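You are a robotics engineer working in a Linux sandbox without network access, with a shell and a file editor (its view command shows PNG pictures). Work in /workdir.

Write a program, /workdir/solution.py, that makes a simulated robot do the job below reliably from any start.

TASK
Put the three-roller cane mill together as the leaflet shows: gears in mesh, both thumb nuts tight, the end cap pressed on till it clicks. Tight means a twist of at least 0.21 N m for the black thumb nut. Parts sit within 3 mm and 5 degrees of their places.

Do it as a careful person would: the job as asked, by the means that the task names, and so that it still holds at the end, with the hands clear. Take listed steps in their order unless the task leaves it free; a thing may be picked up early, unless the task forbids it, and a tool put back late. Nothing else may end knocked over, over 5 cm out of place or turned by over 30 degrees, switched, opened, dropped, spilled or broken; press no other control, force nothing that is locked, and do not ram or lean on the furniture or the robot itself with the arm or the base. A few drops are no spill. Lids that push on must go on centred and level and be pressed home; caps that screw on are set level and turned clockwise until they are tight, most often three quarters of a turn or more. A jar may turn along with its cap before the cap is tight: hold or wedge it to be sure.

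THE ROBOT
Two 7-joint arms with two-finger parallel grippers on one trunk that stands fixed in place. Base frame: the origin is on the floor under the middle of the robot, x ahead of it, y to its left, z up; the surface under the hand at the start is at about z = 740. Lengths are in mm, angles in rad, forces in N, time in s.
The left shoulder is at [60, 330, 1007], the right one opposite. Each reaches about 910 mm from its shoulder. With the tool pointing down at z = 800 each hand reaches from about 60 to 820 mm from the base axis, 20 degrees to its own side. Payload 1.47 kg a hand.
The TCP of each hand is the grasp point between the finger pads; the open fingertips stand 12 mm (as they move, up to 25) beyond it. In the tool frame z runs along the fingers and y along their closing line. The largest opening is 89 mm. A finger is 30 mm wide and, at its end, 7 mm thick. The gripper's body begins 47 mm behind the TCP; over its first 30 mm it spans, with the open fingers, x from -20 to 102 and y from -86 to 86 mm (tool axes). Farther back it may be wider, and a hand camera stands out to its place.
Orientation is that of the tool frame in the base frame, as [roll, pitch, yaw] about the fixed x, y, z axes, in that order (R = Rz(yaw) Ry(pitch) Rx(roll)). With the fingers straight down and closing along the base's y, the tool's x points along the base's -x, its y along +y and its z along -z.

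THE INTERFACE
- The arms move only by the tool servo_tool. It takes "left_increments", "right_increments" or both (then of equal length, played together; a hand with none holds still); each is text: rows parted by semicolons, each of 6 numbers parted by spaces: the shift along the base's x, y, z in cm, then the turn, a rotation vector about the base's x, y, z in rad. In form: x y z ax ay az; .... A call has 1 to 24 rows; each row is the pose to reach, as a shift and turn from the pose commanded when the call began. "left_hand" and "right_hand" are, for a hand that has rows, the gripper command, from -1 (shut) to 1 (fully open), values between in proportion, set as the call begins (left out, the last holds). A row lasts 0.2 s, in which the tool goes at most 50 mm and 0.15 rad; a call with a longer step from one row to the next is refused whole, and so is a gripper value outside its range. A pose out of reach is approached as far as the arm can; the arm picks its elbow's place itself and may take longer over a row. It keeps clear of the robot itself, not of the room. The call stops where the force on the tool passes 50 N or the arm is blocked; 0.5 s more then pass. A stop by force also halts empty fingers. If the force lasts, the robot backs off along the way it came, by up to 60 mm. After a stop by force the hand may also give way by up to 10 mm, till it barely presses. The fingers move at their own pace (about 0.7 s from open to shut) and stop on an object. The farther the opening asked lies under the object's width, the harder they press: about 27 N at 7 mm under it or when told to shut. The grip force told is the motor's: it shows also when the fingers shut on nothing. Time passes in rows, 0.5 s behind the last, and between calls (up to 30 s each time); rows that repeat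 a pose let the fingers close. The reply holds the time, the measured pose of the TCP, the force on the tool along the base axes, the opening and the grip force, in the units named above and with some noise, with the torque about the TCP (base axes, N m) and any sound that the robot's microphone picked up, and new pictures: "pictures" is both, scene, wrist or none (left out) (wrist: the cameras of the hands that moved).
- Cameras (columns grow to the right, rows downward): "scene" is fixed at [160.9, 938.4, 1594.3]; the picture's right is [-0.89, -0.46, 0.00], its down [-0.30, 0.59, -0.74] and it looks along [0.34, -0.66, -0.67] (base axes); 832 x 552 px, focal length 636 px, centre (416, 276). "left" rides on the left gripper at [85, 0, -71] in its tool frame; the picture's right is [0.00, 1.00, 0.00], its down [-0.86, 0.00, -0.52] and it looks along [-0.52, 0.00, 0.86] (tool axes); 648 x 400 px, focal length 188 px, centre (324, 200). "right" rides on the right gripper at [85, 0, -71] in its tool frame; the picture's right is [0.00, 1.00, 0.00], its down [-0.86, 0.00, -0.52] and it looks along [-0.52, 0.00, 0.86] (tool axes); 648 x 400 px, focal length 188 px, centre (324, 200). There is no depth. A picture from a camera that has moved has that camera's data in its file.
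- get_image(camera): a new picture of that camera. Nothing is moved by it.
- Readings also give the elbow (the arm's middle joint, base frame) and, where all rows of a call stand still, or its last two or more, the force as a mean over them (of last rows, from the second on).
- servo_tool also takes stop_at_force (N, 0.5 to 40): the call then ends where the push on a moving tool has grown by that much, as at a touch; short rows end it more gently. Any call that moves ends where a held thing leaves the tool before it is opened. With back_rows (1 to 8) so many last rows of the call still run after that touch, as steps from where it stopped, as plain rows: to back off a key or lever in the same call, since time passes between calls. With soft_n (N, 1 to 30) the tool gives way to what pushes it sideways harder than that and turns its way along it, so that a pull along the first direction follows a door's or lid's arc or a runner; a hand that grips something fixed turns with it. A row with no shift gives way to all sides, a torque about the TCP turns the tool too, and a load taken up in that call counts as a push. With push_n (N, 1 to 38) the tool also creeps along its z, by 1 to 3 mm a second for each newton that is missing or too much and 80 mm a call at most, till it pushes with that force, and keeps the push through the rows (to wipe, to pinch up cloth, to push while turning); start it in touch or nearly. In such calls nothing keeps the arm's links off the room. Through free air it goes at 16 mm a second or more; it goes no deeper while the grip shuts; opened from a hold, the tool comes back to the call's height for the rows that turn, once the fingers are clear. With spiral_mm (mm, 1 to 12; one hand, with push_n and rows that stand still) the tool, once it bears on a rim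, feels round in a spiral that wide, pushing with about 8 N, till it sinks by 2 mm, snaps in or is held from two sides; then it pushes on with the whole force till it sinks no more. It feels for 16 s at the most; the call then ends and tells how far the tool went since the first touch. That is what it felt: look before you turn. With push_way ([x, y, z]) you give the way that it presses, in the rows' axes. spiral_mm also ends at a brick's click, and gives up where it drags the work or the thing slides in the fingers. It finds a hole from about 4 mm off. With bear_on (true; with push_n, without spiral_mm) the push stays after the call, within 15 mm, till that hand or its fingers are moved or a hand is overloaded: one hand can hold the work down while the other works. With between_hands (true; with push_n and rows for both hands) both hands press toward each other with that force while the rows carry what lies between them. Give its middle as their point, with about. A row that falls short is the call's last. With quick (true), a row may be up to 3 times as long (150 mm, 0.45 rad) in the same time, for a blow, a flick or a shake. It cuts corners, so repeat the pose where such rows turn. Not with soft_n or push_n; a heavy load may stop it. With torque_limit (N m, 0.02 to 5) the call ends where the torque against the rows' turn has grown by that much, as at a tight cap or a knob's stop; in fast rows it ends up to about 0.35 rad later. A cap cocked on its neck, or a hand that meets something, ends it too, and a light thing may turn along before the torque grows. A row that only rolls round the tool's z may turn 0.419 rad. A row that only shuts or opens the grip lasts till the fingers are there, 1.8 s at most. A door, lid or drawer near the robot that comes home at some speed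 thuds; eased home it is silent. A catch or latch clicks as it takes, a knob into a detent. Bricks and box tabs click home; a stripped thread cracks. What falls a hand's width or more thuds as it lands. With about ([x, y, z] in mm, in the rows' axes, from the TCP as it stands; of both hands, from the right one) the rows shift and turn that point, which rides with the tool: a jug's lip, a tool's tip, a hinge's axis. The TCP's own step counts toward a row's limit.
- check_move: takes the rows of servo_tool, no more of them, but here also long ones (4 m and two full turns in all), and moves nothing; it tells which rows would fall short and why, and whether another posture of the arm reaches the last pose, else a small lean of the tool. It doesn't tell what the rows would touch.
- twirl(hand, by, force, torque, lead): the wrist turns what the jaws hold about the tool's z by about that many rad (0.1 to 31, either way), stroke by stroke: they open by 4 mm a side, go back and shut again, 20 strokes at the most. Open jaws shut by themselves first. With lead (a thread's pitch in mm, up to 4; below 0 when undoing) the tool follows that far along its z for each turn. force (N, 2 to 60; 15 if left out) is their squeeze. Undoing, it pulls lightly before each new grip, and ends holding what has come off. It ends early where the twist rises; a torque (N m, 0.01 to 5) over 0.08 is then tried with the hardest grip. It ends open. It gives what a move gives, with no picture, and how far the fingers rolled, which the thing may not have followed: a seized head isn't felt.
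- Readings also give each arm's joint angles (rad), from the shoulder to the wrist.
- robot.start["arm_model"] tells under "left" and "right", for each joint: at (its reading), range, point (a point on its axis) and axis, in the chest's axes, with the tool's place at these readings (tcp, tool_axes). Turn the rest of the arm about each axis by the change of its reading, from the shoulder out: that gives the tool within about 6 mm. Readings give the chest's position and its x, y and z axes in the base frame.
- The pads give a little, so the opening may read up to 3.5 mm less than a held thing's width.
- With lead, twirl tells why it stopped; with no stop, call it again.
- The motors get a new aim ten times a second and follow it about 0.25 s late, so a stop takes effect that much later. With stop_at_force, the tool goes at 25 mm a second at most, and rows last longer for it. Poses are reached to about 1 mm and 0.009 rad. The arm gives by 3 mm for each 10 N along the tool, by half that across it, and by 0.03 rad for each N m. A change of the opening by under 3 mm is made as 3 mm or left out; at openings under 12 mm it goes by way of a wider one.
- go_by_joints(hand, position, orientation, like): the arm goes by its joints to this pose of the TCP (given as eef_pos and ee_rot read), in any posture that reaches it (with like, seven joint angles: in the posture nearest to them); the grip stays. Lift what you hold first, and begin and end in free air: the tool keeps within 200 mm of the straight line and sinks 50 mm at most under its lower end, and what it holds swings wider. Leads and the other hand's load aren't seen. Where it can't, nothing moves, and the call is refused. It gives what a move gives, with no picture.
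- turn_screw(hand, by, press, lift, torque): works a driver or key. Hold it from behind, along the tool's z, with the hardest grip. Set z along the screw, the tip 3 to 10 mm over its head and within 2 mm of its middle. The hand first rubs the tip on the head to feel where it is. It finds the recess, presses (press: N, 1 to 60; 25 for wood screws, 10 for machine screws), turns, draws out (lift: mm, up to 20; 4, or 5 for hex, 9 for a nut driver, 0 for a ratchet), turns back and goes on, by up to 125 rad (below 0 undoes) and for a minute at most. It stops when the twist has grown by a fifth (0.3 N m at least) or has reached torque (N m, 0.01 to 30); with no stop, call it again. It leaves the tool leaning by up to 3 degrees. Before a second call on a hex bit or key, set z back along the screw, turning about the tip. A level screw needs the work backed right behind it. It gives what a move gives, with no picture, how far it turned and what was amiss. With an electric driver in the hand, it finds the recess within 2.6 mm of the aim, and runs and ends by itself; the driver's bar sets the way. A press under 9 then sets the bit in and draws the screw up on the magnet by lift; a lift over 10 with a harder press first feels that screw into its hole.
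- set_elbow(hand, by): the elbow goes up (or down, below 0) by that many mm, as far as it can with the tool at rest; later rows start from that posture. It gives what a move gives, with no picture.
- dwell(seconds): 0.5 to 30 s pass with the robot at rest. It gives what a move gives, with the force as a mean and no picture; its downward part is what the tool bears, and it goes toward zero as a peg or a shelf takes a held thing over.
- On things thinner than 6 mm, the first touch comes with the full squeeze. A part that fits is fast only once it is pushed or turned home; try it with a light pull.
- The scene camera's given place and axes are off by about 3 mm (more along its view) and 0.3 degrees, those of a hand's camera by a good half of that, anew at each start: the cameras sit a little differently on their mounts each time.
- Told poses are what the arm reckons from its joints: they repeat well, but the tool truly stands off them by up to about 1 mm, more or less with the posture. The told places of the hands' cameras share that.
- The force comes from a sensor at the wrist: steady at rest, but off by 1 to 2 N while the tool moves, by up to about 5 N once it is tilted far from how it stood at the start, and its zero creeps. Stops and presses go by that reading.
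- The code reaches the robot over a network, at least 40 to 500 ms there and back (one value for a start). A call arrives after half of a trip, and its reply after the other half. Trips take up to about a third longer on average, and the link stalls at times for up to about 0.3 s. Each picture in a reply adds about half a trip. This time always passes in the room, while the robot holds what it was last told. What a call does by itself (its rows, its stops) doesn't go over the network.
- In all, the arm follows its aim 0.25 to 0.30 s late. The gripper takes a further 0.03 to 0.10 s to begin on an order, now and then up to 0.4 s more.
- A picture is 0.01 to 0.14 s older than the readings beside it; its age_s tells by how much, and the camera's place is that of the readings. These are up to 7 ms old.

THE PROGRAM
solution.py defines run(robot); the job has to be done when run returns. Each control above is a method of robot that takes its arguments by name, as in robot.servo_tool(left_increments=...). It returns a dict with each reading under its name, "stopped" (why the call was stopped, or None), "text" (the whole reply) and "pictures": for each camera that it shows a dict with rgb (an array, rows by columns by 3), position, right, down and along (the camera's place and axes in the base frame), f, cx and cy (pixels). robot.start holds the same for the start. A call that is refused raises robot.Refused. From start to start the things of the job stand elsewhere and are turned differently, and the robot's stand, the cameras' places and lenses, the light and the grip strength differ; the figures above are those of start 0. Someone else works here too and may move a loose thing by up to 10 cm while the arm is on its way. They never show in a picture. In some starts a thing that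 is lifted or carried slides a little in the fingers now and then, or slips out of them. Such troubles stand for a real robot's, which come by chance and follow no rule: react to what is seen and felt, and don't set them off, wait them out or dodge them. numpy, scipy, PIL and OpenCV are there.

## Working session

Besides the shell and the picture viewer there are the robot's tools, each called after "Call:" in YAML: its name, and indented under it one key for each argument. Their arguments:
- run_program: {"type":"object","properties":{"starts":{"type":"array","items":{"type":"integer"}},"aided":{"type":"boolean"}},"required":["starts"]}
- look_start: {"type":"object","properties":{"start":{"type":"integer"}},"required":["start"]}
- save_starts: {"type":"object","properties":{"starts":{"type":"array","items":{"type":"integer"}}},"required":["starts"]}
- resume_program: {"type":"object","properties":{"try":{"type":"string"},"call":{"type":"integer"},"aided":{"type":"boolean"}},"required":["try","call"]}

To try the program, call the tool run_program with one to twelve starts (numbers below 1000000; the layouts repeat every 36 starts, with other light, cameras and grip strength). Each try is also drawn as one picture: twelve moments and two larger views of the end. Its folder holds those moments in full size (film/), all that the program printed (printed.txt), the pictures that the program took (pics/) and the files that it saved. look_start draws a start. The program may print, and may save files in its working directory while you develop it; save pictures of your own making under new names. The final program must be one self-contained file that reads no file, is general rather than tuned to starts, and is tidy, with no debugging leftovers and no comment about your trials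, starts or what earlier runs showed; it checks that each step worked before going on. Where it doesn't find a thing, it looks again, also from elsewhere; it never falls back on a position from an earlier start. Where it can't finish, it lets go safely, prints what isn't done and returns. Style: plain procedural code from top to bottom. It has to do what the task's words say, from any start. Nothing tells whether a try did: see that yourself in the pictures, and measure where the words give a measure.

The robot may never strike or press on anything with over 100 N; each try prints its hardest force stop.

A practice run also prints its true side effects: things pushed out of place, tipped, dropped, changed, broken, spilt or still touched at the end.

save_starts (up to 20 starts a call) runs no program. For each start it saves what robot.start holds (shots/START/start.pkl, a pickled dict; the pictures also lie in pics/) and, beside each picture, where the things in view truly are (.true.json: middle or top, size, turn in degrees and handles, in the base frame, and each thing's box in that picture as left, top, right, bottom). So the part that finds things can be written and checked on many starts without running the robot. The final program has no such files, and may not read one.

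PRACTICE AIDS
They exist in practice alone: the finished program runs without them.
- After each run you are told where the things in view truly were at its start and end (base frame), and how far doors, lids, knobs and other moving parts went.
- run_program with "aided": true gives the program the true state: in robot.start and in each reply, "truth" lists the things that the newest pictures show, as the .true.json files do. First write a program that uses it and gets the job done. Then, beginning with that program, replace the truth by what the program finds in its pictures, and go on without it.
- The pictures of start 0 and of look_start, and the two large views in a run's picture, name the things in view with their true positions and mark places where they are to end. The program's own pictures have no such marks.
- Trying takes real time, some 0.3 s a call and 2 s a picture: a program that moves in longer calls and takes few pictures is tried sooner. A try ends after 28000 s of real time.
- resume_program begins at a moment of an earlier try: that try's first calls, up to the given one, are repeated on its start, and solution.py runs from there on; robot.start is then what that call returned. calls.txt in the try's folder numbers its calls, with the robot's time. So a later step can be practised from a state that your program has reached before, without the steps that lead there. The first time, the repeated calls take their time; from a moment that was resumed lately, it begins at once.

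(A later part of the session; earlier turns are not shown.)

Call:
run_program:
  starts: [1,14,11,26,20,10,28,29]
  aided: true

```text
start 1: the program crashed; ended at 0 s after 0 calls; force stops 0; side effects: none; picture: runs/020_start1/film.png
truly, at the start (base frame, mm): red mill bed middle [617.0, 52.0, 798.0], turned -7.0 degrees; pale short roller middle [762.0, 422.0, 799.0], turned -83.0 degrees; brass bush middle [429.0, 478.0, 751.0], turned 146.0 degrees; yellow gear middle [527.0, -239.0, 746.0], turned 17.0 degrees; dark long roller middle [402.0, 314.0, 810.0], turned -85.0 degrees; brass bush middle [383.0, 64.0, 751.0], turned 23.0 degrees; yellow gear middle [657.0, -174.0, 746.0], turned -3.0 degrees; pale short roller middle [551.0, 467.0, 799.0], turned -144.0 degrees; brass bush middle [503.0, 347.0, 751.0], turned 157.0 degrees; yellow gear middle [409.0, -164.0, 746.0], turned -102.0 degrees; aluminium pillar middle [401.0, 553.0, 777.0], turned 7.0 degrees; aluminium pillar middle [588.0, 603.0, 777.0], turned 32.0 degrees; red bridge plate middle [576.0, 210.0, 747.0], turned -173.0 degrees; mill crank middle [540.0, -114.0, 767.0], turned -92.0 degrees; black thumb nut middle [629.0, -345.0, 747.0], turned -180.0 degrees; black thumb nut middle [735.0, -271.0, 747.0], turned -6.0 degrees
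truly, at the end (base frame, mm): red mill bed middle [617.0, 52.0, 798.0], turned -7.0 degrees; pale short roller middle [762.0, 422.0, 799.0], turned -83.0 degrees; brass bush middle [429.0, 478.0, 751.0], turned 146.0 degrees; yellow gear middle [527.0, -239.0, 746.0], turned 17.0 degrees; dark long roller middle [402.0, 314.0, 810.0], turned -85.0 degrees; brass bush middle [383.0, 64.0, 751.0], turned 23.0 degrees; yellow gear middle [657.0, -174.0, 746.0], turned -3.0 degrees; pale short roller middle [551.0, 467.0, 799.0], turned -144.0 degrees; brass bush middle [503.0, 347.0, 751.0], turned 157.0 degrees; yellow gear middle [409.0, -164.0, 746.0], turned -102.0 degrees; aluminium pillar middle [401.0, 553.0, 777.0], turned 7.0 degrees; aluminium pillar middle [588.0, 603.0, 777.0], turned 32.0 degrees; red bridge plate middle [576.0, 210.0, 747.0], turned -173.0 degrees; mill crank middle [540.0, -114.0, 767.0], turned -92.0 degrees; black thumb nut middle [629.0, -345.0, 747.0], turned -180.0 degrees; black thumb nut middle [735.0, -271.0, 747.0], turned -6.0 degrees
Traceback (most recent call last):
  File "solution.py", line 1841, in run
    assemble([hand_view(hand, robot.start['pictures'][hand], robot.start) for hand in HANDS])
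    ~~~~~~~~^^^^^^^^^^^^^^^^^^^^^^^^^^^^^^^^^^^^^^^^^^^^^^^^^^^^^^^^^^^^^^^^^^^^^^^^^^^^^^^^^
  File "solution.py", line 1803, in assemble
    NOW['upset'] = lost; dev_state(); del NOW['upset']  #DEV
                         ~~~~~~~~~^^
  File "solution.py", line 57, in dev_state
    with open('state_%03d.pkl' % NOW['calls'], 'wb') as f: _pickle.dump((THINGS, ARMS, NOW['calls'], NOW['reading'] | {'pictures': {}}, {k: v for k, v in NOW.items() if k not in ('robot', 'reading', 'calls', 'upto')}), f)
                                 ~~~^^^^^^^^^
KeyError: 'calls'

start 14: the program crashed; ended at 0 s after 0 calls; force stops 0; side effects: none; picture: runs/020_start14/film.png
truly, at the start (base frame, mm): red mill bed middle [698.0, 256.0, 798.0], turned 5.0 degrees; pale short roller middle [786.0, 657.0, 763.0], turned 165.0 degrees; brass bush middle [606.0, 415.0, 751.0], turned 41.0 degrees; yellow gear middle [489.0, 16.0, 746.0], turned -162.0 degrees; dark long roller middle [572.0, 633.0, 810.0], turned 4.0 degrees; brass bush middle [448.0, 411.0, 751.0], turned -31.0 degrees; yellow gear middle [624.0, -44.0, 746.0], turned -53.0 degrees; pale short roller middle [587.0, 498.0, 799.0], turned -120.0 degrees; brass bush middle [431.0, 281.0, 751.0], turned 84.0 degrees; yellow gear middle [665.0, -231.0, 746.0], turned 46.0 degrees; aluminium pillar middle [639.0, 152.0, 777.0], turned 48.0 degrees; aluminium pillar middle [493.0, 529.0, 777.0], turned -178.0 degrees; red bridge plate middle [502.0, 226.0, 747.0], turned -86.0 degrees; mill crank middle [528.0, -118.0, 771.0], turned -91.0 degrees; black thumb nut middle [581.0, 82.0, 747.0], turned -18.0 degrees; black thumb nut middle [758.0, 151.0, 747.0], turned 65.0 degrees
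truly, at the end (base frame, mm): red mill bed middle [698.0, 256.0, 798.0], turned 5.0 degrees; pale short roller middle [786.0, 657.0, 763.0], turned 165.0 degrees; brass bush middle [606.0, 415.0, 751.0], turned 41.0 degrees; yellow gear middle [489.0, 16.0, 746.0], turned -162.0 degrees; dark long roller middle [572.0, 633.0, 810.0], turned 4.0 degrees; brass bush middle [448.0, 411.0, 751.0], turned -31.0 degrees; yellow gear middle [624.0, -44.0, 746.0], turned -53.0 degrees; pale short roller middle [587.0, 498.0, 799.0], turned -120.0 degrees; brass bush middle [431.0, 281.0, 751.0], turned 84.0 degrees; yellow gear middle [665.0, -231.0, 746.0], turned 46.0 degrees; aluminium pillar middle [639.0, 152.0, 777.0], turned 48.0 degrees; aluminium pillar middle [493.0, 529.0, 777.0], turned -178.0 degrees; red bridge plate middle [502.0, 226.0, 747.0], turned -86.0 degrees; mill crank middle [528.0, -118.0, 771.0], turned -91.0 degrees; black thumb nut middle [581.0, 82.0, 747.0], turned -18.0 degrees; black thumb nut middle [758.0, 151.0, 747.0], turned 65.0 degrees
Traceback (most recent call last):
  File "solution.py", line 1841, in run
    assemble([hand_view(hand, robot.start['pictures'][hand], robot.start) for hand in HANDS])
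    ~~~~~~~~^^^^^^^^^^^^^^^^^^^^^^^^^^^^^^^^^^^^^^^^^^^^^^^^^^^^^^^^^^^^^^^^^^^^^^^^^^^^^^^^^
  File "solution.py", line 1803, in assemble
    NOW['upset'] = lost; dev_state(); del NOW['upset']  #DEV
                         ~~~~~~~~~^^
  File "solution.py", line 57, in dev_state
    with open('state_%03d.pkl' % NOW['calls'], 'wb') as f: _pickle.dump((THINGS, ARMS, NOW['calls'], NOW['reading'] | {'pictures': {}}, {k: v for k, v in NOW.items() if k not in ('robot', 'reading', 'calls', 'upto')}), f)
                                 ~~~^^^^^^^^^
KeyError: 'calls'

start 11: the program crashed; ended at 0 s after 0 calls; force stops 0; side effects: none; picture: runs/020_start11/film.png
truly, at the start (base frame, mm): red mill bed middle [507.0, 126.0, 798.0], turned -90.0 degrees; pale short roller middle [494.0, 547.0, 799.0], turned -177.0 degrees; brass bush middle [757.0, 337.0, 751.0], turned 132.0 degrees; yellow gear middle [635.0, -43.0, 746.0], turned -157.0 degrees; dark long roller middle [469.0, 476.0, 810.0], turned 142.0 degrees; brass bush middle [748.0, 468.0, 751.0], turned 94.0 degrees; yellow gear middle [538.0, -201.0, 746.0], turned -66.0 degrees; pale short roller middle [645.0, 633.0, 763.0], turned 177.0 degrees; brass bush middle [729.0, 403.0, 751.0], turned 29.0 degrees; yellow gear middle [366.0, -70.0, 746.0], turned 120.0 degrees; aluminium pillar middle [548.0, 357.0, 777.0], turned 129.0 degrees; aluminium pillar middle [712.0, 266.0, 777.0], turned 11.0 degrees; red bridge plate middle [415.0, 150.0, 747.0], turned -90.0 degrees; mill crank middle [344.0, 76.0, 767.0], turned -85.0 degrees; black thumb nut middle [626.0, 267.0, 747.0], turned -124.0 degrees; black thumb nut middle [818.0, -228.0, 747.0], turned 78.0 degrees
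truly, at the end (base frame, mm): red mill bed middle [507.0, 126.0, 798.0], turned -90.0 degrees; pale short roller middle [494.0, 547.0, 799.0], turned -177.0 degrees; brass bush middle [757.0, 337.0, 751.0], turned 132.0 degrees; yellow gear middle [635.0, -43.0, 746.0], turned -157.0 degrees; dark long roller middle [469.0, 476.0, 810.0], turned 142.0 degrees; brass bush middle [748.0, 468.0, 751.0], turned 94.0 degrees; yellow gear middle [538.0, -201.0, 746.0], turned -66.0 degrees; pale short roller middle [645.0, 633.0, 763.0], turned 177.0 degrees; brass bush middle [729.0, 403.0, 751.0], turned 29.0 degrees; yellow gear middle [366.0, -70.0, 746.0], turned 120.0 degrees; aluminium pillar middle [548.0, 357.0, 777.0], turned 129.0 degrees; aluminium pillar middle [712.0, 266.0, 777.0], turned 11.0 degrees; red bridge plate middle [415.0, 150.0, 747.0], turned -90.0 degrees; mill crank middle [344.0, 76.0, 767.0], turned -85.0 degrees; black thumb nut middle [626.0, 267.0, 747.0], turned -124.0 degrees; black thumb nut middle [818.0, -228.0, 747.0], turned 78.0 degrees
Traceback (most recent call last):
  File "solution.py", line 1841, in run
    assemble([hand_view(hand, robot.start['pictures'][hand], robot.start) for hand in HANDS])
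    ~~~~~~~~^^^^^^^^^^^^^^^^^^^^^^^^^^^^^^^^^^^^^^^^^^^^^^^^^^^^^^^^^^^^^^^^^^^^^^^^^^^^^^^^^
  File "solution.py", line 1803, in assemble
    NOW['upset'] = lost; dev_state(); del NOW['upset']  #DEV
                         ~~~~~~~~~^^
  File "solution.py", line 57, in dev_state
    with open('state_%03d.pkl' % NOW['calls'], 'wb') as f: _pickle.dump((THINGS, ARMS, NOW['calls'], NOW['reading'] | {'pictures': {}}, {k: v for k, v in NOW.items() if k not in ('robot', 'reading', 'calls', 'upto')}), f)
                                 ~~~^^^^^^^^^
KeyError: 'calls'

start 26: the program crashed; ended at 0 s after 0 calls; force stops 0; side effects: none; picture: runs/020_start26/film.png
truly, at the start (base frame, mm): red mill bed middle [609.0, 273.0, 798.0], turned -78.0 degrees; pale short roller middle [578.0, 715.0, 799.0], turned -125.0 degrees; brass bush middle [391.0, 367.0, 751.0], turned 37.0 degrees; yellow gear middle [434.0, 28.0, 746.0], turned -124.0 degrees; dark long roller middle [773.0, 669.0, 763.0], turned 98.0 degrees; brass bush middle [471.0, 290.0, 751.0], turned 11.0 degrees; yellow gear middle [815.0, -116.0, 746.0], turned 49.0 degrees; pale short roller middle [514.0, 483.0, 799.0], turned 76.0 degrees; brass bush middle [474.0, 610.0, 751.0], turned 44.0 degrees; yellow gear middle [625.0, -99.0, 746.0], turned -150.0 degrees; aluminium pillar middle [522.0, 554.0, 777.0], turned 44.0 degrees; aluminium pillar middle [596.0, 514.0, 777.0], turned 0.0 degrees; red bridge plate middle [741.0, 284.0, 747.0], turned 97.0 degrees; mill crank middle [444.0, 135.0, 767.0], turned -9.0 degrees; black thumb nut middle [556.0, -8.0, 747.0], turned -119.0 degrees; black thumb nut middle [607.0, 67.0, 747.0], turned -7.0 degrees
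truly, at the end (base frame, mm): red mill bed middle [609.0, 273.0, 798.0], turned -78.0 degrees; pale short roller middle [578.0, 715.0, 799.0], turned -125.0 degrees; brass bush middle [391.0, 367.0, 751.0], turned 37.0 degrees; yellow gear middle [434.0, 28.0, 746.0], turned -124.0 degrees; dark long roller middle [773.0, 669.0, 763.0], turned 98.0 degrees; brass bush middle [471.0, 290.0, 751.0], turned 11.0 degrees; yellow gear middle [815.0, -116.0, 746.0], turned 49.0 degrees; pale short roller middle [514.0, 483.0, 799.0], turned 76.0 degrees; brass bush middle [474.0, 610.0, 751.0], turned 44.0 degrees; yellow gear middle [625.0, -99.0, 746.0], turned -150.0 degrees; aluminium pillar middle [522.0, 554.0, 777.0], turned 44.0 degrees; aluminium pillar middle [596.0, 514.0, 777.0], turned 0.0 degrees; red bridge plate middle [741.0, 284.0, 747.0], turned 97.0 degrees; mill crank middle [444.0, 135.0, 767.0], turned -9.0 degrees; black thumb nut middle [556.0, -8.0, 747.0], turned -119.0 degrees; black thumb nut middle [607.0, 67.0, 747.0], turned -7.0 degrees
Traceback (most recent call last):
  File "solution.py", line 1841, in run
    assemble([hand_view(hand, robot.start['pictures'][hand], robot.start) for hand in HANDS])
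    ~~~~~~~~^^^^^^^^^^^^^^^^^^^^^^^^^^^^^^^^^^^^^^^^^^^^^^^^^^^^^^^^^^^^^^^^^^^^^^^^^^^^^^^^^
  File "solution.py", line 1803, in assemble
    NOW['upset'] = lost; dev_state(); del NOW['upset']  #DEV
                         ~~~~~~~~~^^
  File "solution.py", line 57, in dev_state
    with open('state_%03d.pkl' % NOW['calls'], 'wb') as f: _pickle.dump((THINGS, ARMS, NOW['calls'], NOW['reading'] | {'pictures': {}}, {k: v for k, v in NOW.items() if k not in ('robot', 'reading', 'calls', 'upto')}), f)
                                 ~~~^^^^^^^^^
KeyError: 'calls'

start 20: the program crashed; ended at 0 s after 0 calls; force stops 0; side effects: none; picture: runs/020_start20/film.png
truly, at the start (base frame, mm): red mill bed middle [547.0, 204.0, 798.0], turned -86.0 degrees; pale short roller middle [440.0, 571.0, 799.0], turned -162.0 degrees; brass bush middle [505.0, -7.0, 751.0], turned -46.0 degrees; yellow gear middle [691.0, 220.0, 746.0], turned 79.0 degrees; dark long roller middle [729.0, 553.0, 763.0], turned 90.0 degrees; brass bush middle [731.0, 597.0, 751.0], turned -152.0 degrees; yellow gear middle [554.0, -78.0, 746.0], turned 168.0 degrees; pale short roller middle [698.0, 362.0, 799.0], turned 82.0 degrees; brass bush middle [499.0, 690.0, 751.0], turned -20.0 degrees; yellow gear middle [690.0, -100.0, 746.0], turned 117.0 degrees; aluminium pillar middle [439.0, 400.0, 777.0], turned 7.0 degrees; aluminium pillar middle [379.0, 465.0, 777.0], turned -134.0 degrees; red bridge plate middle [340.0, 195.0, 747.0], turned -86.0 degrees; mill crank middle [393.0, -28.0, 767.0], turned 152.0 degrees; black thumb nut middle [450.0, 254.0, 747.0], turned -114.0 degrees; black thumb nut middle [651.0, 80.0, 747.0], turned 8.0 degrees
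truly, at the end (base frame, mm): red mill bed middle [547.0, 204.0, 798.0], turned -86.0 degrees; pale short roller middle [440.0, 571.0, 799.0], turned -162.0 degrees; brass bush middle [505.0, -7.0, 751.0], turned -46.0 degrees; yellow gear middle [691.0, 220.0, 746.0], turned 79.0 degrees; dark long roller middle [729.0, 553.0, 763.0], turned 90.0 degrees; brass bush middle [731.0, 597.0, 751.0], turned -152.0 degrees; yellow gear middle [554.0, -78.0, 746.0], turned 168.0 degrees; pale short roller middle [698.0, 362.0, 799.0], turned 82.0 degrees; brass bush middle [499.0, 690.0, 751.0], turned -20.0 degrees; yellow gear middle [690.0, -100.0, 746.0], turned 117.0 degrees; aluminium pillar middle [439.0, 400.0, 777.0], turned 7.0 degrees; aluminium pillar middle [379.0, 465.0, 777.0], turned -134.0 degrees; red bridge plate middle [340.0, 195.0, 747.0], turned -86.0 degrees; mill crank middle [393.0, -28.0, 767.0], turned 152.0 degrees; black thumb nut middle [450.0, 254.0, 747.0], turned -114.0 degrees; black thumb nut middle [651.0, 80.0, 747.0], turned 8.0 degrees
Traceback (most recent call last):
  File "solution.py", line 1841, in run
    assemble([hand_view(hand, robot.start['pictures'][hand], robot.start) for hand in HANDS])
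    ~~~~~~~~^^^^^^^^^^^^^^^^^^^^^^^^^^^^^^^^^^^^^^^^^^^^^^^^^^^^^^^^^^^^^^^^^^^^^^^^^^^^^^^^^
  File "solution.py", line 1803, in assemble
    NOW['upset'] = lost; dev_state(); del NOW['upset']  #DEV
                         ~~~~~~~~~^^
  File "solution.py", line 57, in dev_state
    with open('state_%03d.pkl' % NOW['calls'], 'wb') as f: _pickle.dump((THINGS, ARMS, NOW['calls'], NOW['reading'] | {'pictures': {}}, {k: v for k, v in NOW.items() if k not in ('robot', 'reading', 'calls', 'upto')}), f)
                                 ~~~^^^^^^^^^
KeyError: 'calls'

start 10: the program crashed; ended at 0 s after 0 calls; force stops 0; side effects: none; picture: runs/020_start10/film.png
truly, at the start (base frame, mm): red mill bed middle [640.0, 256.0, 798.0], turned -107.0 degrees; pale short roller middle [566.0, 711.0, 799.0], turned 136.0 degrees; brass bush middle [661.0, 719.0, 751.0], turned 17.0 degrees; yellow gear middle [658.0, -201.0, 746.0], turned 123.0 degrees; dark long roller middle [769.0, 556.0, 763.0], turned -85.0 degrees; brass bush middle [373.0, 622.0, 751.0], turned -65.0 degrees; yellow gear middle [584.0, -60.0, 746.0], turned -162.0 degrees; pale short roller middle [535.0, 567.0, 763.0], turned -89.0 degrees; brass bush middle [529.0, 625.0, 751.0], turned 16.0 degrees; yellow gear middle [673.0, -89.0, 746.0], turned 31.0 degrees; aluminium pillar middle [403.0, 556.0, 777.0], turned -49.0 degrees; aluminium pillar middle [490.0, 719.0, 777.0], turned 56.0 degrees; red bridge plate middle [436.0, 345.0, 747.0], turned 55.0 degrees; mill crank middle [432.0, -57.0, 771.0], turned -89.0 degrees; black thumb nut middle [367.0, -4.0, 747.0], turned 104.0 degrees; black thumb nut middle [640.0, 61.0, 747.0], turned -110.0 degrees
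truly, at the end (base frame, mm): red mill bed middle [640.0, 256.0, 798.0], turned -107.0 degrees; pale short roller middle [566.0, 711.0, 799.0], turned 136.0 degrees; brass bush middle [661.0, 719.0, 751.0], turned 17.0 degrees; yellow gear middle [658.0, -201.0, 746.0], turned 123.0 degrees; dark long roller middle [769.0, 556.0, 763.0], turned -85.0 degrees; brass bush middle [373.0, 622.0, 751.0], turned -65.0 degrees; yellow gear middle [584.0, -60.0, 746.0], turned -162.0 degrees; pale short roller middle [535.0, 567.0, 763.0], turned -89.0 degrees; brass bush middle [529.0, 625.0, 751.0], turned 16.0 degrees; yellow gear middle [673.0, -89.0, 746.0], turned 31.0 degrees; aluminium pillar middle [403.0, 556.0, 777.0], turned -49.0 degrees; aluminium pillar middle [490.0, 719.0, 777.0], turned 56.0 degrees; red bridge plate middle [436.0, 345.0, 747.0], turned 55.0 degrees; mill crank middle [432.0, -57.0, 771.0], turned -89.0 degrees; black thumb nut middle [367.0, -4.0, 747.0], turned 104.0 degrees; black thumb nut middle [640.0, 61.0, 747.0], turned -110.0 degrees
Traceback (most recent call last):
  File "solution.py", line 1841, in run
    assemble([hand_view(hand, robot.start['pictures'][hand], robot.start) for hand in HANDS])
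    ~~~~~~~~^^^^^^^^^^^^^^^^^^^^^^^^^^^^^^^^^^^^^^^^^^^^^^^^^^^^^^^^^^^^^^^^^^^^^^^^^^^^^^^^^
  File "solution.py", line 1803, in assemble
    NOW['upset'] = lost; dev_state(); del NOW['upset']  #DEV
                         ~~~~~~~~~^^
  File "solution.py", line 57, in dev_state
    with open('state_%03d.pkl' % NOW['calls'], 'wb') as f: _pickle.dump((THINGS, ARMS, NOW['calls'], NOW['reading'] | {'pictures': {}}, {k: v for k, v in NOW.items() if k not in ('robot', 'reading', 'calls', 'upto')}), f)
                                 ~~~^^^^^^^^^
KeyError: 'calls'

start 28: the program crashed; ended at 0 s after 0 calls; force stops 0; side effects: none; picture: runs/020_start28/film.png
truly, at the start (base frame, mm): red mill bed middle [410.0, 179.0, 798.0], turned -90.0 degrees; pale short roller middle [675.0, 412.0, 799.0], turned -162.0 degrees; brass bush middle [347.0, 423.0, 751.0], turned -117.0 degrees; yellow gear middle [689.0, -227.0, 746.0], turned -131.0 degrees; dark long roller middle [570.0, 112.0, 810.0], turned 162.0 degrees; brass bush middle [235.0, 139.0, 751.0], turned -131.0 degrees; yellow gear middle [522.0, -82.0, 746.0], turned 39.0 degrees; pale short roller middle [267.0, 414.0, 799.0], turned -4.0 degrees; brass bush middle [503.0, 144.0, 751.0], turned -77.0 degrees; yellow gear middle [604.0, -18.0, 746.0], turned -90.0 degrees; aluminium pillar middle [352.0, 490.0, 777.0], turned 11.0 degrees; aluminium pillar middle [606.0, 333.0, 777.0], turned -177.0 degrees; red bridge plate middle [314.0, 185.0, 747.0], turned -94.0 degrees; mill crank middle [414.0, -130.0, 771.0], turned -115.0 degrees; black thumb nut middle [284.0, -12.0, 747.0], turned 45.0 degrees; black thumb nut middle [331.0, -79.0, 747.0], turned 169.0 degrees
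truly, at the end (base frame, mm): red mill bed middle [410.0, 179.0, 798.0], turned -90.0 degrees; pale short roller middle [675.0, 412.0, 799.0], turned -162.0 degrees; brass bush middle [347.0, 423.0, 751.0], turned -117.0 degrees; yellow gear middle [689.0, -227.0, 746.0], turned -131.0 degrees; dark long roller middle [570.0, 112.0, 810.0], turned 162.0 degrees; brass bush middle [235.0, 139.0, 751.0], turned -131.0 degrees; yellow gear middle [522.0, -82.0, 746.0], turned 39.0 degrees; pale short roller middle [267.0, 414.0, 799.0], turned -4.0 degrees; brass bush middle [503.0, 144.0, 751.0], turned -77.0 degrees; yellow gear middle [604.0, -18.0, 746.0], turned -90.0 degrees; aluminium pillar middle [352.0, 490.0, 777.0], turned 11.0 degrees; aluminium pillar middle [606.0, 333.0, 777.0], turned -177.0 degrees; red bridge plate middle [314.0, 185.0, 747.0], turned -94.0 degrees; mill crank middle [414.0, -130.0, 771.0], turned -115.0 degrees; black thumb nut middle [284.0, -12.0, 747.0], turned 45.0 degrees; black thumb nut middle [331.0, -79.0, 747.0], turned 169.0 degrees
Traceback (most recent call last):
  File "solution.py", line 1841, in run
    assemble([hand_view(hand, robot.start['pictures'][hand], robot.start) for hand in HANDS])
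    ~~~~~~~~^^^^^^^^^^^^^^^^^^^^^^^^^^^^^^^^^^^^^^^^^^^^^^^^^^^^^^^^^^^^^^^^^^^^^^^^^^^^^^^^^
  File "solution.py", line 1803, in assemble
    NOW['upset'] = lost; dev_state(); del NOW['upset']  #DEV
                         ~~~~~~~~~^^
  File "solution.py", line 57, in dev_state
    with open('state_%03d.pkl' % NOW['calls'], 'wb') as f: _pickle.dump((THINGS, ARMS, NOW['calls'], NOW['reading'] | {'pictures': {}}, {k: v for k, v in NOW.items() if k not in ('robot', 'reading', 'calls', 'upto')}), f)
                                 ~~~^^^^^^^^^
KeyError: 'calls'

start 29: the program crashed; ended at 0 s after 0 calls; force stops 0; side effects: none; picture: runs/020_start29/film.png
truly, at the start (base frame, mm): red mill bed middle [631.0, 216.0, 798.0], turned -89.0 degrees; pale short roller middle [625.0, 655.0, 799.0], turned 86.0 degrees; brass bush middle [770.0, 228.0, 751.0], turned -9.0 degrees; yellow gear middle [557.0, -191.0, 746.0], turned 161.0 degrees; dark long roller middle [770.0, 446.0, 810.0], turned -160.0 degrees; brass bush middle [520.0, 613.0, 751.0], turned -156.0 degrees; yellow gear middle [709.0, -77.0, 746.0], turned 6.0 degrees; pale short roller middle [594.0, 531.0, 799.0], turned 141.0 degrees; brass bush middle [822.0, 572.0, 751.0], turned 150.0 degrees; yellow gear middle [761.0, -196.0, 746.0], turned 102.0 degrees; aluminium pillar middle [447.0, 316.0, 777.0], turned 121.0 degrees; aluminium pillar middle [454.0, 550.0, 777.0], turned 61.0 degrees; red bridge plate middle [540.0, 288.0, 747.0], turned -90.0 degrees; mill crank middle [555.0, 28.0, 767.0], turned 8.0 degrees; black thumb nut middle [736.0, 90.0, 747.0], turned -31.0 degrees; black thumb nut middle [652.0, -177.0, 747.0], turned 1.0 degrees
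truly, at the end (base frame, mm): red mill bed middle [631.0, 216.0, 798.0], turned -89.0 degrees; pale short roller middle [625.0, 655.0, 799.0], turned 86.0 degrees; brass bush middle [770.0, 228.0, 751.0], turned -9.0 degrees; yellow gear middle [557.0, -191.0, 746.0], turned 161.0 degrees; dark long roller middle [770.0, 446.0, 810.0], turned -160.0 degrees; brass bush middle [520.0, 613.0, 751.0], turned -156.0 degrees; yellow gear middle [709.0, -77.0, 746.0], turned 6.0 degrees; pale short roller middle [594.0, 531.0, 799.0], turned 141.0 degrees; brass bush middle [822.0, 572.0, 751.0], turned 150.0 degrees; yellow gear middle [761.0, -196.0, 746.0], turned 102.0 degrees; aluminium pillar middle [447.0, 316.0, 777.0], turned 121.0 degrees; aluminium pillar middle [454.0, 550.0, 777.0], turned 61.0 degrees; red bridge plate middle [540.0, 288.0, 747.0], turned -90.0 degrees; mill crank middle [555.0, 28.0, 767.0], turned 8.0 degrees; black thumb nut middle [736.0, 90.0, 747.0], turned -31.0 degrees; black thumb nut middle [652.0, -177.0, 747.0], turned 1.0 degrees
Traceback (most recent call last):
  File "solution.py", line 1841, in run
    assemble([hand_view(hand, robot.start['pictures'][hand], robot.start) for hand in HANDS])
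    ~~~~~~~~^^^^^^^^^^^^^^^^^^^^^^^^^^^^^^^^^^^^^^^^^^^^^^^^^^^^^^^^^^^^^^^^^^^^^^^^^^^^^^^^^
  File "solution.py", line 1803, in assemble
    NOW['upset'] = lost; dev_state(); del NOW['upset']  #DEV
                         ~~~~~~~~~^^
  File "solution.py", line 57, in dev_state
    with open('state_%03d.pkl' % NOW['calls'], 'wb') as f: _pickle.dump((THINGS, ARMS, NOW['calls'], NOW['reading'] | {'pictures': {}}, {k: v for k, v in NOW.items() if k not in ('robot', 'reading', 'calls', 'upto')}), f)
                                 ~~~^^^^^^^^^
KeyError: 'calls'
```

Call:
run_program:
  starts: [1,14,11,26,20,10,28,29]
  aided: true

```text
start 1: the program ran to its end; ended at 1321 s after 452 calls; force stops 2, the hardest at 50 N; side effects: none; picture: runs/021_start1/film.png
truly, at the start (base frame, mm): red mill bed middle [617.0, 52.0, 798.0], turned -7.0 degrees; pale short roller middle [762.0, 422.0, 799.0], turned -83.0 degrees; brass bush middle [429.0, 478.0, 751.0], turned 146.0 degrees; yellow gear middle [527.0, -239.0, 746.0], turned 17.0 degrees; dark long roller middle [402.0, 314.0, 810.0], turned -85.0 degrees; brass bush middle [383.0, 64.0, 751.0], turned 23.0 degrees; yellow gear middle [657.0, -174.0, 746.0], turned -3.0 degrees; pale short roller middle [551.0, 467.0, 799.0], turned -144.0 degrees; brass bush middle [503.0, 347.0, 751.0], turned 157.0 degrees; yellow gear middle [409.0, -164.0, 746.0], turned -102.0 degrees; aluminium pillar middle [401.0, 553.0, 777.0], turned 7.0 degrees; aluminium pillar middle [588.0, 603.0, 777.0], turned 32.0 degrees; red bridge plate middle [576.0, 210.0, 747.0], turned -173.0 degrees; mill crank middle [540.0, -114.0, 767.0], turned -92.0 degrees; black thumb nut middle [629.0,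 -345.0, 747.0], turned -180.0 degrees; black thumb nut middle [735.0, -271.0, 747.0], turned -6.0 degrees
truly, at the end (base frame, mm): red mill bed middle [611.0, 51.0, 798.0], turned -7.0 degrees; pale short roller middle [659.0, 46.0, 815.0], turned -97.0 degrees; brass bush middle [564.0, 57.0, 846.0], turned 96.0 degrees; yellow gear middle [527.0, -239.0, 746.0], turned 17.0 degrees; dark long roller middle [611.0, 51.0, 826.0], turned -61.0 degrees; brass bush middle [659.0, 46.0, 846.0], turned 37.0 degrees; yellow gear middle [657.0, -174.0, 746.0], turned -3.0 degrees; pale short roller middle [564.0, 57.0, 815.0], turned 163.0 degrees; brass bush middle [612.0, 51.0, 846.0], turned -171.0 degrees; yellow gear middle [409.0, -164.0, 746.0], turned -102.0 degrees; aluminium pillar middle [728.0, 38.0, 797.0], turned -45.0 degrees; aluminium pillar middle [494.0, 65.0, 797.0], turned -35.0 degrees; red bridge plate middle [612.0, 51.0, 841.0], turned 173.0 degrees; mill crank middle [540.0, -114.0, 767.0], turned -92.0 degrees; black thumb nut middle [728.0, 37.0, 856.0], turned -8.0 degrees; black thumb nut middle [494.0, 65.0, 855.0], turned 80.0 degrees
Trying again: the bush slipped out of the fingers
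Not done: a thumb nut does not get tight; a gear is not fitted; a gear is not fitted; a gear is not fitted; a crank is not fitted; a cap is not fitted.

start 14: the program ran to its end; ended at 1530 s after 605 calls; force stops 2, the hardest at 58 N; side effects: none; picture: runs/021_start14/film.png
truly, at the start (base frame, mm): red mill bed middle [698.0, 256.0, 798.0], turned 5.0 degrees; pale short roller middle [786.0, 657.0, 763.0], turned 165.0 degrees; brass bush middle [606.0, 415.0, 751.0], turned 41.0 degrees; yellow gear middle [489.0, 16.0, 746.0], turned -162.0 degrees; dark long roller middle [572.0, 633.0, 810.0], turned 4.0 degrees; brass bush middle [448.0, 411.0, 751.0], turned -31.0 degrees; yellow gear middle [624.0, -44.0, 746.0], turned -53.0 degrees; pale short roller middle [587.0, 498.0, 799.0], turned -120.0 degrees; brass bush middle [431.0, 281.0, 751.0], turned 84.0 degrees; yellow gear middle [665.0, -231.0, 746.0], turned 46.0 degrees; aluminium pillar middle [639.0, 152.0, 777.0], turned 48.0 degrees; aluminium pillar middle [493.0, 529.0, 777.0], turned -178.0 degrees; red bridge plate middle [502.0, 226.0, 747.0], turned -86.0 degrees; mill crank middle [528.0, -118.0, 771.0], turned -91.0 degrees; black thumb nut middle [581.0, 82.0, 747.0], turned -18.0 degrees; black thumb nut middle [758.0, 151.0, 747.0], turned 65.0 degrees
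truly, at the end (base frame, mm): red mill bed middle [698.0, 256.0, 798.0], turned 5.0 degrees; pale short roller middle [746.0, 261.0, 816.0], turned 110.0 degrees; yellow gear middle [651.0, 252.0, 863.0], turned -159.0 degrees; dark long roller middle [698.0, 256.0, 827.0], turned 94.0 degrees; yellow gear middle [747.0, 261.0, 863.0], turned 20.0 degrees; pale short roller middle [651.0, 252.0, 815.0], turned -160.0 degrees; yellow gear middle [698.0, 257.0, 863.0], turned 94.0 degrees; aluminium pillar middle [815.0, 267.0, 797.0], turned 53.0 degrees; aluminium pillar middle [581.0, 245.0, 797.0], turned 143.0 degrees; red bridge plate middle [699.0, 256.0, 841.0], turned 5.0 degrees; mill crank middle [639.0, 253.0, 897.0], turned -176.0 degrees; black thumb nut middle [581.0, 245.0, 855.0], turned 34.0 degrees; black thumb nut middle [816.0, 267.0, 855.0], turned 115.0 degrees; green end cap middle [698.0, 256.0, 897.0], turned -50.0 degrees; wooden roller holder middle [720.0, 492.0, 749.0], turned -106.0 degrees
Trying again: the left arm was stopped on its way
Trying again: the pale roller is not where it was
Trying again: the left arm was stopped on its way
Trying again: the left arm fell short
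The mill is together.

start 11: the program ran to its end; ended at 1274 s after 501 calls; force stops 0; side effects: none; picture: runs/021_start11/film.png
truly, at the start (base frame, mm): red mill bed middle [507.0, 126.0, 798.0], turned -90.0 degrees; pale short roller middle [494.0, 547.0, 799.0], turned -177.0 degrees; brass bush middle [757.0, 337.0, 751.0], turned 132.0 degrees; yellow gear middle [635.0, -43.0, 746.0], turned -157.0 degrees; dark long roller middle [469.0, 476.0, 810.0], turned 142.0 degrees; brass bush middle [748.0, 468.0, 751.0], turned 94.0 degrees; yellow gear middle [538.0, -201.0, 746.0], turned -66.0 degrees; pale short roller middle [645.0, 633.0, 763.0], turned 177.0 degrees; brass bush middle [729.0, 403.0, 751.0], turned 29.0 degrees; yellow gear middle [366.0, -70.0, 746.0], turned 120.0 degrees; aluminium pillar middle [548.0, 357.0, 777.0], turned 129.0 degrees; aluminium pillar middle [712.0, 266.0, 777.0], turned 11.0 degrees; red bridge plate middle [415.0, 150.0, 747.0], turned -90.0 degrees; mill crank middle [344.0, 76.0, 767.0], turned -85.0 degrees; black thumb nut middle [626.0, 267.0, 747.0], turned -124.0 degrees; black thumb nut middle [818.0, -228.0, 747.0], turned 78.0 degrees
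truly, at the end (base frame, mm): red mill bed middle [507.0, 126.0, 798.0], turned -90.0 degrees; pale short roller middle [507.0, 78.0, 815.0], turned 105.0 degrees; yellow gear middle [507.0, 78.0, 863.0], turned -165.0 degrees; dark long roller middle [507.0, 126.0, 827.0], turned 91.0 degrees; yellow gear middle [508.0, 126.0, 863.0], turned 0.0 degrees; pale short roller middle [507.0, 174.0, 815.0], turned 105.0 degrees; yellow gear middle [507.0, 174.0, 863.0], turned 105.0 degrees; aluminium pillar middle [507.0, 244.0, 797.0], turned 129.0 degrees; aluminium pillar middle [507.0, 8.0, 797.0], turned -18.0 degrees; red bridge plate middle [508.0, 126.0, 841.0], turned -90.0 degrees; mill crank middle [509.0, 67.0, 897.0], turned -89.0 degrees; black thumb nut middle [507.0, 8.0, 855.0], turned -140.0 degrees; black thumb nut middle [507.0, 244.0, 855.0], turned 172.0 degrees; green end cap middle [508.0, 126.0, 897.0], turned -136.0 degrees; wooden roller holder middle [610.0, 450.0, 749.0], turned -90.0 degrees
The mill is together.

start 26: the program ran to its end; ended at 1472 s after 525 calls; force stops 0; side effects: none; picture: runs/021_start26/film.png
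truly, at the start (base frame, mm): red mill bed middle [609.0, 273.0, 798.0], turned -78.0 degrees; pale short roller middle [578.0, 715.0, 799.0], turned -125.0 degrees; brass bush middle [391.0, 367.0, 751.0], turned 37.0 degrees; yellow gear middle [434.0, 28.0, 746.0], turned -124.0 degrees; dark long roller middle [773.0, 669.0, 763.0], turned 98.0 degrees; brass bush middle [471.0, 290.0, 751.0], turned 11.0 degrees; yellow gear middle [815.0, -116.0, 746.0], turned 49.0 degrees; pale short roller middle [514.0, 483.0, 799.0], turned 76.0 degrees; brass bush middle [474.0, 610.0, 751.0], turned 44.0 degrees; yellow gear middle [625.0, -99.0, 746.0], turned -150.0 degrees; aluminium pillar middle [522.0, 554.0, 777.0], turned 44.0 degrees; aluminium pillar middle [596.0, 514.0, 777.0], turned 0.0 degrees; red bridge plate middle [741.0, 284.0, 747.0], turned 97.0 degrees; mill crank middle [444.0, 135.0, 767.0], turned -9.0 degrees; black thumb nut middle [556.0, -8.0, 747.0], turned -119.0 degrees; black thumb nut middle [607.0, 67.0, 747.0], turned -7.0 degrees
truly, at the end (base frame, mm): red mill bed middle [609.0, 273.0, 798.0], turned -78.0 degrees; pale short roller middle [619.0, 225.0, 816.0], turned -153.0 degrees; brass bush middle [599.0, 319.0, 846.0], turned 34.0 degrees; yellow gear middle [599.0, 319.0, 863.0], turned -153.0 degrees; dark long roller middle [609.0, 272.0, 827.0], turned -79.0 degrees; brass bush middle [619.0, 225.0, 846.0], turned 8.0 degrees; yellow gear middle [610.0, 271.0, 863.0], turned 12.0 degrees; pale short roller middle [599.0, 319.0, 815.0], turned 27.0 degrees; brass bush middle [609.0, 272.0, 846.0], turned 11.0 degrees; yellow gear middle [619.0, 225.0, 863.0], turned -153.0 degrees; aluminium pillar middle [585.0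, 388.0, 797.0], turned -4.0 degrees; aluminium pillar middle [633.0, 157.0, 797.0], turned -33.0 degrees; red bridge plate middle [609.0, 272.0, 841.0], turned 102.0 degrees; mill crank middle [621.0, 213.0, 897.0], turned -79.0 degrees; black thumb nut middle [633.0, 157.0, 855.0], turned -31.0 degrees; black thumb nut middle [585.0, 388.0, 855.0], turned 59.0 degrees
Trying again: the nut is not where it was
Trying again: no crank is found
The mill is together.

start 20: the program ran to its end; ended at 756 s after 253 calls; force stops 0; side effects: none; picture: runs/021_start20/film.png
truly, at the start (base frame, mm): red mill bed middle [547.0, 204.0, 798.0], turned -86.0 degrees; pale short roller middle [440.0, 571.0, 799.0], turned -162.0 degrees; brass bush middle [505.0, -7.0, 751.0], turned -46.0 degrees; yellow gear middle [691.0, 220.0, 746.0], turned 79.0 degrees; dark long roller middle [729.0, 553.0, 763.0], turned 90.0 degrees; brass bush middle [731.0, 597.0, 751.0], turned -152.0 degrees; yellow gear middle [554.0, -78.0, 746.0], turned 168.0 degrees; pale short roller middle [698.0, 362.0, 799.0], turned 82.0 degrees; brass bush middle [499.0, 690.0, 751.0], turned -20.0 degrees; yellow gear middle [690.0, -100.0, 746.0], turned 117.0 degrees; aluminium pillar middle [439.0, 400.0, 777.0], turned 7.0 degrees; aluminium pillar middle [379.0, 465.0, 777.0], turned -134.0 degrees; red bridge plate middle [340.0, 195.0, 747.0], turned -86.0 degrees; mill crank middle [393.0, -28.0, 767.0], turned 152.0 degrees; black thumb nut middle [450.0, 254.0, 747.0], turned -114.0 degrees; black thumb nut middle [651.0, 80.0, 747.0], turned 8.0 degrees
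truly, at the end (base frame, mm): red mill bed middle [547.0, 204.0, 798.0], turned -86.0 degrees; pale short roller middle [550.0, 156.0, 815.0], turned 141.0 degrees; brass bush middle [505.0, -7.0, 751.0], turned -46.0 degrees; yellow gear middle [691.0, 220.0, 746.0], turned 79.0 degrees; dark long roller middle [729.0, 553.0, 763.0], turned 90.0 degrees; brass bush middle [731.0, 597.0, 751.0], turned -152.0 degrees; yellow gear middle [554.0, -78.0, 746.0], turned 168.0 degrees; pale short roller middle [544.0, 252.0, 815.0], turned 64.0 degrees; brass bush middle [499.0, 690.0, 751.0], turned -20.0 degrees; yellow gear middle [690.0, -100.0, 746.0], turned 117.0 degrees; aluminium pillar middle [439.0, 400.0, 777.0], turned 7.0 degrees; aluminium pillar middle [379.0, 465.0, 777.0], turned -134.0 degrees; red bridge plate middle [340.0, 195.0, 747.0], turned -86.0 degrees; mill crank middle [393.0, -28.0, 767.0], turned 152.0 degrees; black thumb nut middle [450.0, 254.0, 747.0], turned -114.0 degrees; black thumb nut middle [651.0, 80.0, 747.0], turned 8.0 degrees
Trying again: the dark roller can be neither taken nor slid
Trying again: the dark roller can be neither taken nor slid
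Trying again: the dark roller can be neither taken nor slid
Trying again: the dark roller can be neither taken nor slid
Trying again: the dark roller can be neither taken nor slid
Trying again: the dark roller can be neither taken nor slid
Trying again: the dark roller can be neither taken nor slid
Trying again: the dark roller can be neither taken nor slid
Trying again: the dark roller can be neither taken nor slid
Trying again: the dark roller can be neither taken nor slid
Trying again: the dark roller can be neither taken nor slid
Trying again: the dark roller can be neither taken nor slid
Trying again: the dark roller can be neither taken nor slid
Trying again: the dark roller can be neither taken nor slid
Trying again: the dark roller can be neither taken nor slid
Trying again: the dark roller can be neither taken nor slid
Not done: a dark roller is not fitted; a pillar is not fitted; a pillar is not fitted; a plate is not fitted; a bush is not fitted; a bush is not fitted; a bush is not fitted; a nut is not fitted; a nut is not fitted; a gear is not fitted; a gear is not fitted; a gear is not fitted; a crank is not fitted; a cap is not fitted.

start 10: the program ran to its end; ended at 1690 s after 601 calls; force stops 0; side effects: none; picture: runs/021_start10/film.png
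truly, at the start (base frame, mm): red mill bed middle [640.0, 256.0, 798.0], turned -107.0 degrees; pale short roller middle [566.0, 711.0, 799.0], turned 136.0 degrees; brass bush middle [661.0, 719.0, 751.0], turned 17.0 degrees; yellow gear middle [658.0, -201.0, 746.0], turned 123.0 degrees; dark long roller middle [769.0, 556.0, 763.0], turned -85.0 degrees; brass bush middle [373.0, 622.0, 751.0], turned -65.0 degrees; yellow gear middle [584.0, -60.0, 746.0], turned -162.0 degrees; pale short roller middle [535.0, 567.0, 763.0], turned -89.0 degrees; brass bush middle [529.0, 625.0, 751.0], turned 16.0 degrees; yellow gear middle [673.0, -89.0, 746.0], turned 31.0 degrees; aluminium pillar middle [403.0, 556.0, 777.0], turned -49.0 degrees; aluminium pillar middle [490.0, 719.0, 777.0], turned 56.0 degrees; red bridge plate middle [436.0, 345.0, 747.0], turned 55.0 degrees; mill crank middle [432.0, -57.0, 771.0], turned -89.0 degrees; black thumb nut middle [367.0, -4.0, 747.0], turned 104.0 degrees; black thumb nut middle [640.0, 61.0, 747.0], turned -110.0 degrees
truly, at the end (base frame, mm): red mill bed middle [640.0, 256.0, 798.0], turned -107.0 degrees; pale short roller middle [627.0, 210.0, 815.0], turned 88.0 degrees; yellow gear middle [641.0, 256.0, 863.0], turned 73.0 degrees; dark long roller middle [641.0, 256.0, 827.0], turned -107.0 degrees; yellow gear middle [654.0, 303.0, 863.0], turned -92.0 degrees; pale short roller middle [654.0, 303.0, 815.0], turned -92.0 degrees; yellow gear middle [627.0, 210.0, 863.0], turned 0.0 degrees; aluminium pillar middle [607.0, 143.0, 797.0], turned -92.0 degrees; aluminium pillar middle [674.0, 369.0, 797.0], turned 10.0 degrees; red bridge plate middle [640.0, 257.0, 841.0], turned 73.0 degrees; mill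 crank middle [623.0, 199.0, 897.0], turned -107.0 degrees; black thumb nut middle [606.0, 143.0, 855.0], turned -163.0 degrees; black thumb nut middle [674.0, 369.0, 855.0], turned -39.0 degrees; green end cap middle [641.0, 255.0, 897.0], turned 22.0 degrees; wooden roller holder middle [646.0, 547.0, 749.0], turned -89.0 degrees
Trying again: the bush slipped out of the fingers
Trying again: the bush slipped out of the fingers
Trying again: the nut slipped out of the fingers
Trying again: the gear slipped out of the fingers
Trying again: the gear slipped out of the fingers
The mill is together.

start 28: the program ran to its end; ended at 1042 s after 348 calls; force stops 0; side effects: none; picture: runs/021_start28/film.png
truly, at the start (base frame, mm): red mill bed middle [410.0, 179.0, 798.0], turned -90.0 degrees; pale short roller middle [675.0, 412.0, 799.0], turned -162.0 degrees; brass bush middle [347.0, 423.0, 751.0], turned -117.0 degrees; yellow gear middle [689.0, -227.0, 746.0], turned -131.0 degrees; dark long roller middle [570.0, 112.0, 810.0], turned 162.0 degrees; brass bush middle [235.0, 139.0, 751.0], turned -131.0 degrees; yellow gear middle [522.0, -82.0, 746.0], turned 39.0 degrees; pale short roller middle [267.0, 414.0, 799.0], turned -4.0 degrees; brass bush middle [503.0, 144.0, 751.0], turned -77.0 degrees; yellow gear middle [604.0, -18.0, 746.0], turned -90.0 degrees; aluminium pillar middle [352.0, 490.0, 777.0], turned 11.0 degrees; aluminium pillar middle [606.0, 333.0, 777.0], turned -177.0 degrees; red bridge plate middle [314.0, 185.0, 747.0], turned -94.0 degrees; mill crank middle [414.0, -130.0, 771.0], turned -115.0 degrees; black thumb nut middle [284.0, -12.0, 747.0], turned 45.0 degrees; black thumb nut middle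 [331.0, -79.0, 747.0], turned 169.0 degrees
truly, at the end (base frame, mm): red mill bed middle [410.0, 179.0, 798.0], turned -90.0 degrees; pale short roller middle [411.0, 131.0, 816.0], turned -165.0 degrees; yellow gear middle [411.0, 178.0, 863.0], turned 1.0 degrees; dark long roller middle [410.0, 179.0, 827.0], turned -178.0 degrees; yellow gear middle [411.0, 131.0, 863.0], turned 15.0 degrees; pale short roller middle [410.0, 227.0, 815.0], turned -74.0 degrees; yellow gear middle [411.0, 227.0, 863.0], turned -165.0 degrees; aluminium pillar middle [410.0, 297.0, 797.0], turned 12.0 degrees; aluminium pillar middle [411.0, 61.0, 797.0], turned 152.0 degrees; red bridge plate middle [410.0, 179.0, 841.0], turned -90.0 degrees; mill crank middle [413.0, 118.0, 897.0], turned -88.0 degrees; black thumb nut middle [410.0, 61.0, 855.0], turned 117.0 degrees; black thumb nut middle [410.0, 297.0, 855.0], turned -93.0 degrees; green end cap middle [411.0, 177.0, 897.0], turned -52.0 degrees; wooden roller holder middle [510.0, 450.0, 749.0], turned -90.0 degrees
The mill is together.

start 29: the program ran to its end; ended at 1121 s after 419 calls; force stops 1, the hardest at 50 N; side effects: none; picture: runs/021_start29/film.png
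truly, at the start (base frame, mm): red mill bed middle [631.0, 216.0, 798.0], turned -89.0 degrees; pale short roller middle [625.0, 655.0, 799.0], turned 86.0 degrees; brass bush middle [770.0, 228.0, 751.0], turned -9.0 degrees; yellow gear middle [557.0, -191.0, 746.0], turned 161.0 degrees; dark long roller middle [770.0, 446.0, 810.0], turned -160.0 degrees; brass bush middle [520.0, 613.0, 751.0], turned -156.0 degrees; yellow gear middle [709.0, -77.0, 746.0], turned 6.0 degrees; pale short roller middle [594.0, 531.0, 799.0], turned 141.0 degrees; brass bush middle [822.0, 572.0, 751.0], turned 150.0 degrees; yellow gear middle [761.0, -196.0, 746.0], turned 102.0 degrees; aluminium pillar middle [447.0, 316.0, 777.0], turned 121.0 degrees; aluminium pillar middle [454.0, 550.0, 777.0], turned 61.0 degrees; red bridge plate middle [540.0, 288.0, 747.0], turned -90.0 degrees; mill crank middle [555.0, 28.0, 767.0], turned 8.0 degrees; black thumb nut middle [736.0, 90.0, 747.0], turned -31.0 degrees; black thumb nut middle [652.0, -177.0, 747.0], turned 1.0 degrees
truly, at the end (base frame, mm): red mill bed middle [628.0, 219.0, 798.0], turned -88.0 degrees; pale short roller middle [630.0, 171.0, 815.0], turned 33.0 degrees; brass bush middle [630.0, 171.0, 846.0], turned 16.0 degrees; yellow gear middle [557.0, -191.0, 746.0], turned 161.0 degrees; dark long roller middle [628.0, 219.0, 826.0], turned 169.0 degrees; brass bush middle [628.0, 219.0, 846.0], turned 165.0 degrees; yellow gear middle [709.0, -77.0, 746.0], turned 6.0 degrees; pale short roller middle [627.0, 267.0, 815.0], turned 117.0 degrees; brass bush middle [627.0, 267.0, 846.0], turned -14.0 degrees; yellow gear middle [761.0, -196.0, 746.0], turned 102.0 degrees; aluminium pillar middle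 [625.0, 337.0, 797.0], turned 106.0 degrees; aluminium pillar middle [631.0, 101.0, 797.0], turned 4.0 degrees; red bridge plate middle [629.0, 219.0, 841.0], turned -88.0 degrees; mill crank middle [555.0, 28.0, 767.0], turned 8.0 degrees; black thumb nut middle [631.0, 101.0, 859.0], turned -100.0 degrees; black thumb nut middle [652.0, -177.0, 747.0], turned 1.0 degrees
Not done: a thumb nut does not get tight; a nut is not fitted; a gear is not fitted; a gear is not fitted; a gear is not fitted; a crank is not fitted; a cap is not fitted.
```

```bash
cd /workdir; cat > lg <<'E'
#!/bin/bash
# lg RUN [pattern] [width]
grep -E "${2:-.}" runs/$1/log.txt | sed 's/stopped in row \([0-9]*\)[^:]*: the force on the tool changed[^|]*/TOUCH\1/; s/stopped in row \([0-9]*\)[^:]*: the force on the tool passed[^|]*/FORCE\1/; s/stopped in row \([0-9]*\)[^:]*: /STOP\1 /; s/ q \[[^]]*\]//; s/  follow left/L/; s/  follow right/R/; s/, /,/g' | cut -c1-${3:-200}
E
cat > lr <<'E'
#!/bin/bash
# lr RUN from to [width] [exclude]: log lines of calls from..to
./lg $1 . ${4:-200} | awk -v a=$2 -v b=$3 '{n=substr($2,2)+0; if (n>=a && n<=b) print}' | grep -vE "${5:-^$}"
E
chmod +x lr; ./lg 021_start29 'STEP nut|NUT|PULL|TWIRL|FORCE|SEATED nut' 330; echo; ./lg 021_start1 'STEP nut|NUT|PULL|TWIRL|WIND|FORCE|SEATED nut' 130 | awk 'NR<24 || NR%4==0'
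```

```text
 555.0 #217 STEP nut -118 cost 4.56 left 4.00 <736.6 90.8 740.5|0.0 0.0 -0.0>
 591.0 #233 NUT touch [-0.33,0.27,5.25]
 594.9 #234 NUT turned [0.32,0.54,5.05] [-3.9,2.4,4.3]
 597.6 #235 PULL [0.0,0.0,0.0] [-1.0,2.3,-3.6]
1108.0 #416 SEATED nut [-0.14,0.04,-0.4] 0.00 like 0.53

 542.2 #205 STEP nut -118 cost 1.16 right 0.00 <735.5 -271.5 740.2|0.0 0.0 0.0>
 586.8 #223 NUT touch [0.32,-0.36,6.19]
 590.6 #224 NUT turned [-0.63,0.27,5.99] [-3.7,-0.6,4.7]
 593.4 #225 PULL [0.0,-0.1,0.1] [-0.9,1.0,0.0]
 660.4 #227 TWIRL <499.0 66.1 880.1|179.8 -0.1 -138.5> 47.10 None fingers rolled: 18.326 | strokes: 7
 722.2 #228 TWIRL <498.8 65.7 876.8|179.4 0.2 -138.8> 47.10 None fingers rolled: 15.708 | strokes: 6
 746.5 #229 TWIRL <499.8 65.7 876.5|180.0 0.2 -26.3> 47.10 the twist at the wrist rose to the torque asked for fingers rolled: 1.9
 749.1 #232 SEATED nut [-0.07,0.19,-0.09] -0.00 like 0.66
 749.1 #232 STEP nut 118 cost 9.02 right 0.00 <630.1 -346.6 740.1|0.0 0.0 0.0>
 787.4 #249 STEP nut 118 cost 4.35 left 4.00 <419.0 -51.3 739.5|0.0 0.0 0.0>
 829.5 #267 NUT touch [-0.7,0.35,5.71]
 833.3 #268 NUT turned [-0.15,1.3,5.21] [-4.4,2.5,3.9]
 836.5 #269 PULL [0.1,-0.1,-0.1] [-2.9,1.3,-3.9]
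 849.4 #274 WIND 1 0 [-0.09,-0.08,0.05] [9.9,-3.4,-8.2]
 860.1 #278 WIND 2 0 [0.07,0.28,0.06] [-8.5,3.1,14.6]
 870.2 #282 WIND 3 0 [-0.14,-0.25,0.03] [11.7,-2.7,-13.0]
 880.8 #286 WIND 4 0 [0.11,0.22,0.03] [-7.8,3.8,15.9]
 891.5 #290 WIND 5 0 [0.03,-0.09,0.04] [2.0,2.5,-13.2]
 902.1 #294 WIND 6 0 [0.1,0.22,0.02] [-7.2,4.4,10.6]
 913.4 #298 WIND 7 0 [0.21,-0.13,0.01] [0.3,2.0,-8.5]
 924.5 #302 WIND 8 0 [0.15,0.24,0.04] [-8.1,5.0,16.1]
 934.7 #306 WIND 9 0 [0.18,-0.15,0.05] [1.0,3.4,-15.8]
 946.2 #310 WIND 10 0 [0.02,0.3,0.01] [-8.8,2.8,15.4]
 958.5 #314 WIND 11 0 [0.11,-0.04,0.03] [-1.8,3.1,-5.3]
1000.0 #330 WIND 15 1 [0.14,-0.03,0.01] [-0.4,-1.2,0.8]
1043.7 #346 WIND 19 0 [-0.27,0.02,0.0] [5.5,-8.0,2.2]
1087.0 #362 WIND 23 0 [0.15,0.14,0.07] [-7.1,-2.0,7.2]
1129.4 #378 WIND 27 0 [0.06,0.27,0.06] [-8.5,0.7,5.4]
1170.8 #394 WIND 31 0 [0.09,-0.02,0.05] [-5.6,-0.6,2.2]
1213.6 #410 WIND 35 0 [0.04,0.13,0.07] [-9.5,0.9,6.8]
1255.3 #426 WIND 39 0 [-0.1,0.15,0.06] [-1.5,-3.5,6.3]
1296.8 #442 WIND 43 0 [-0.06,0.25,0.06] [-7.0,-1.4,3.1]
```

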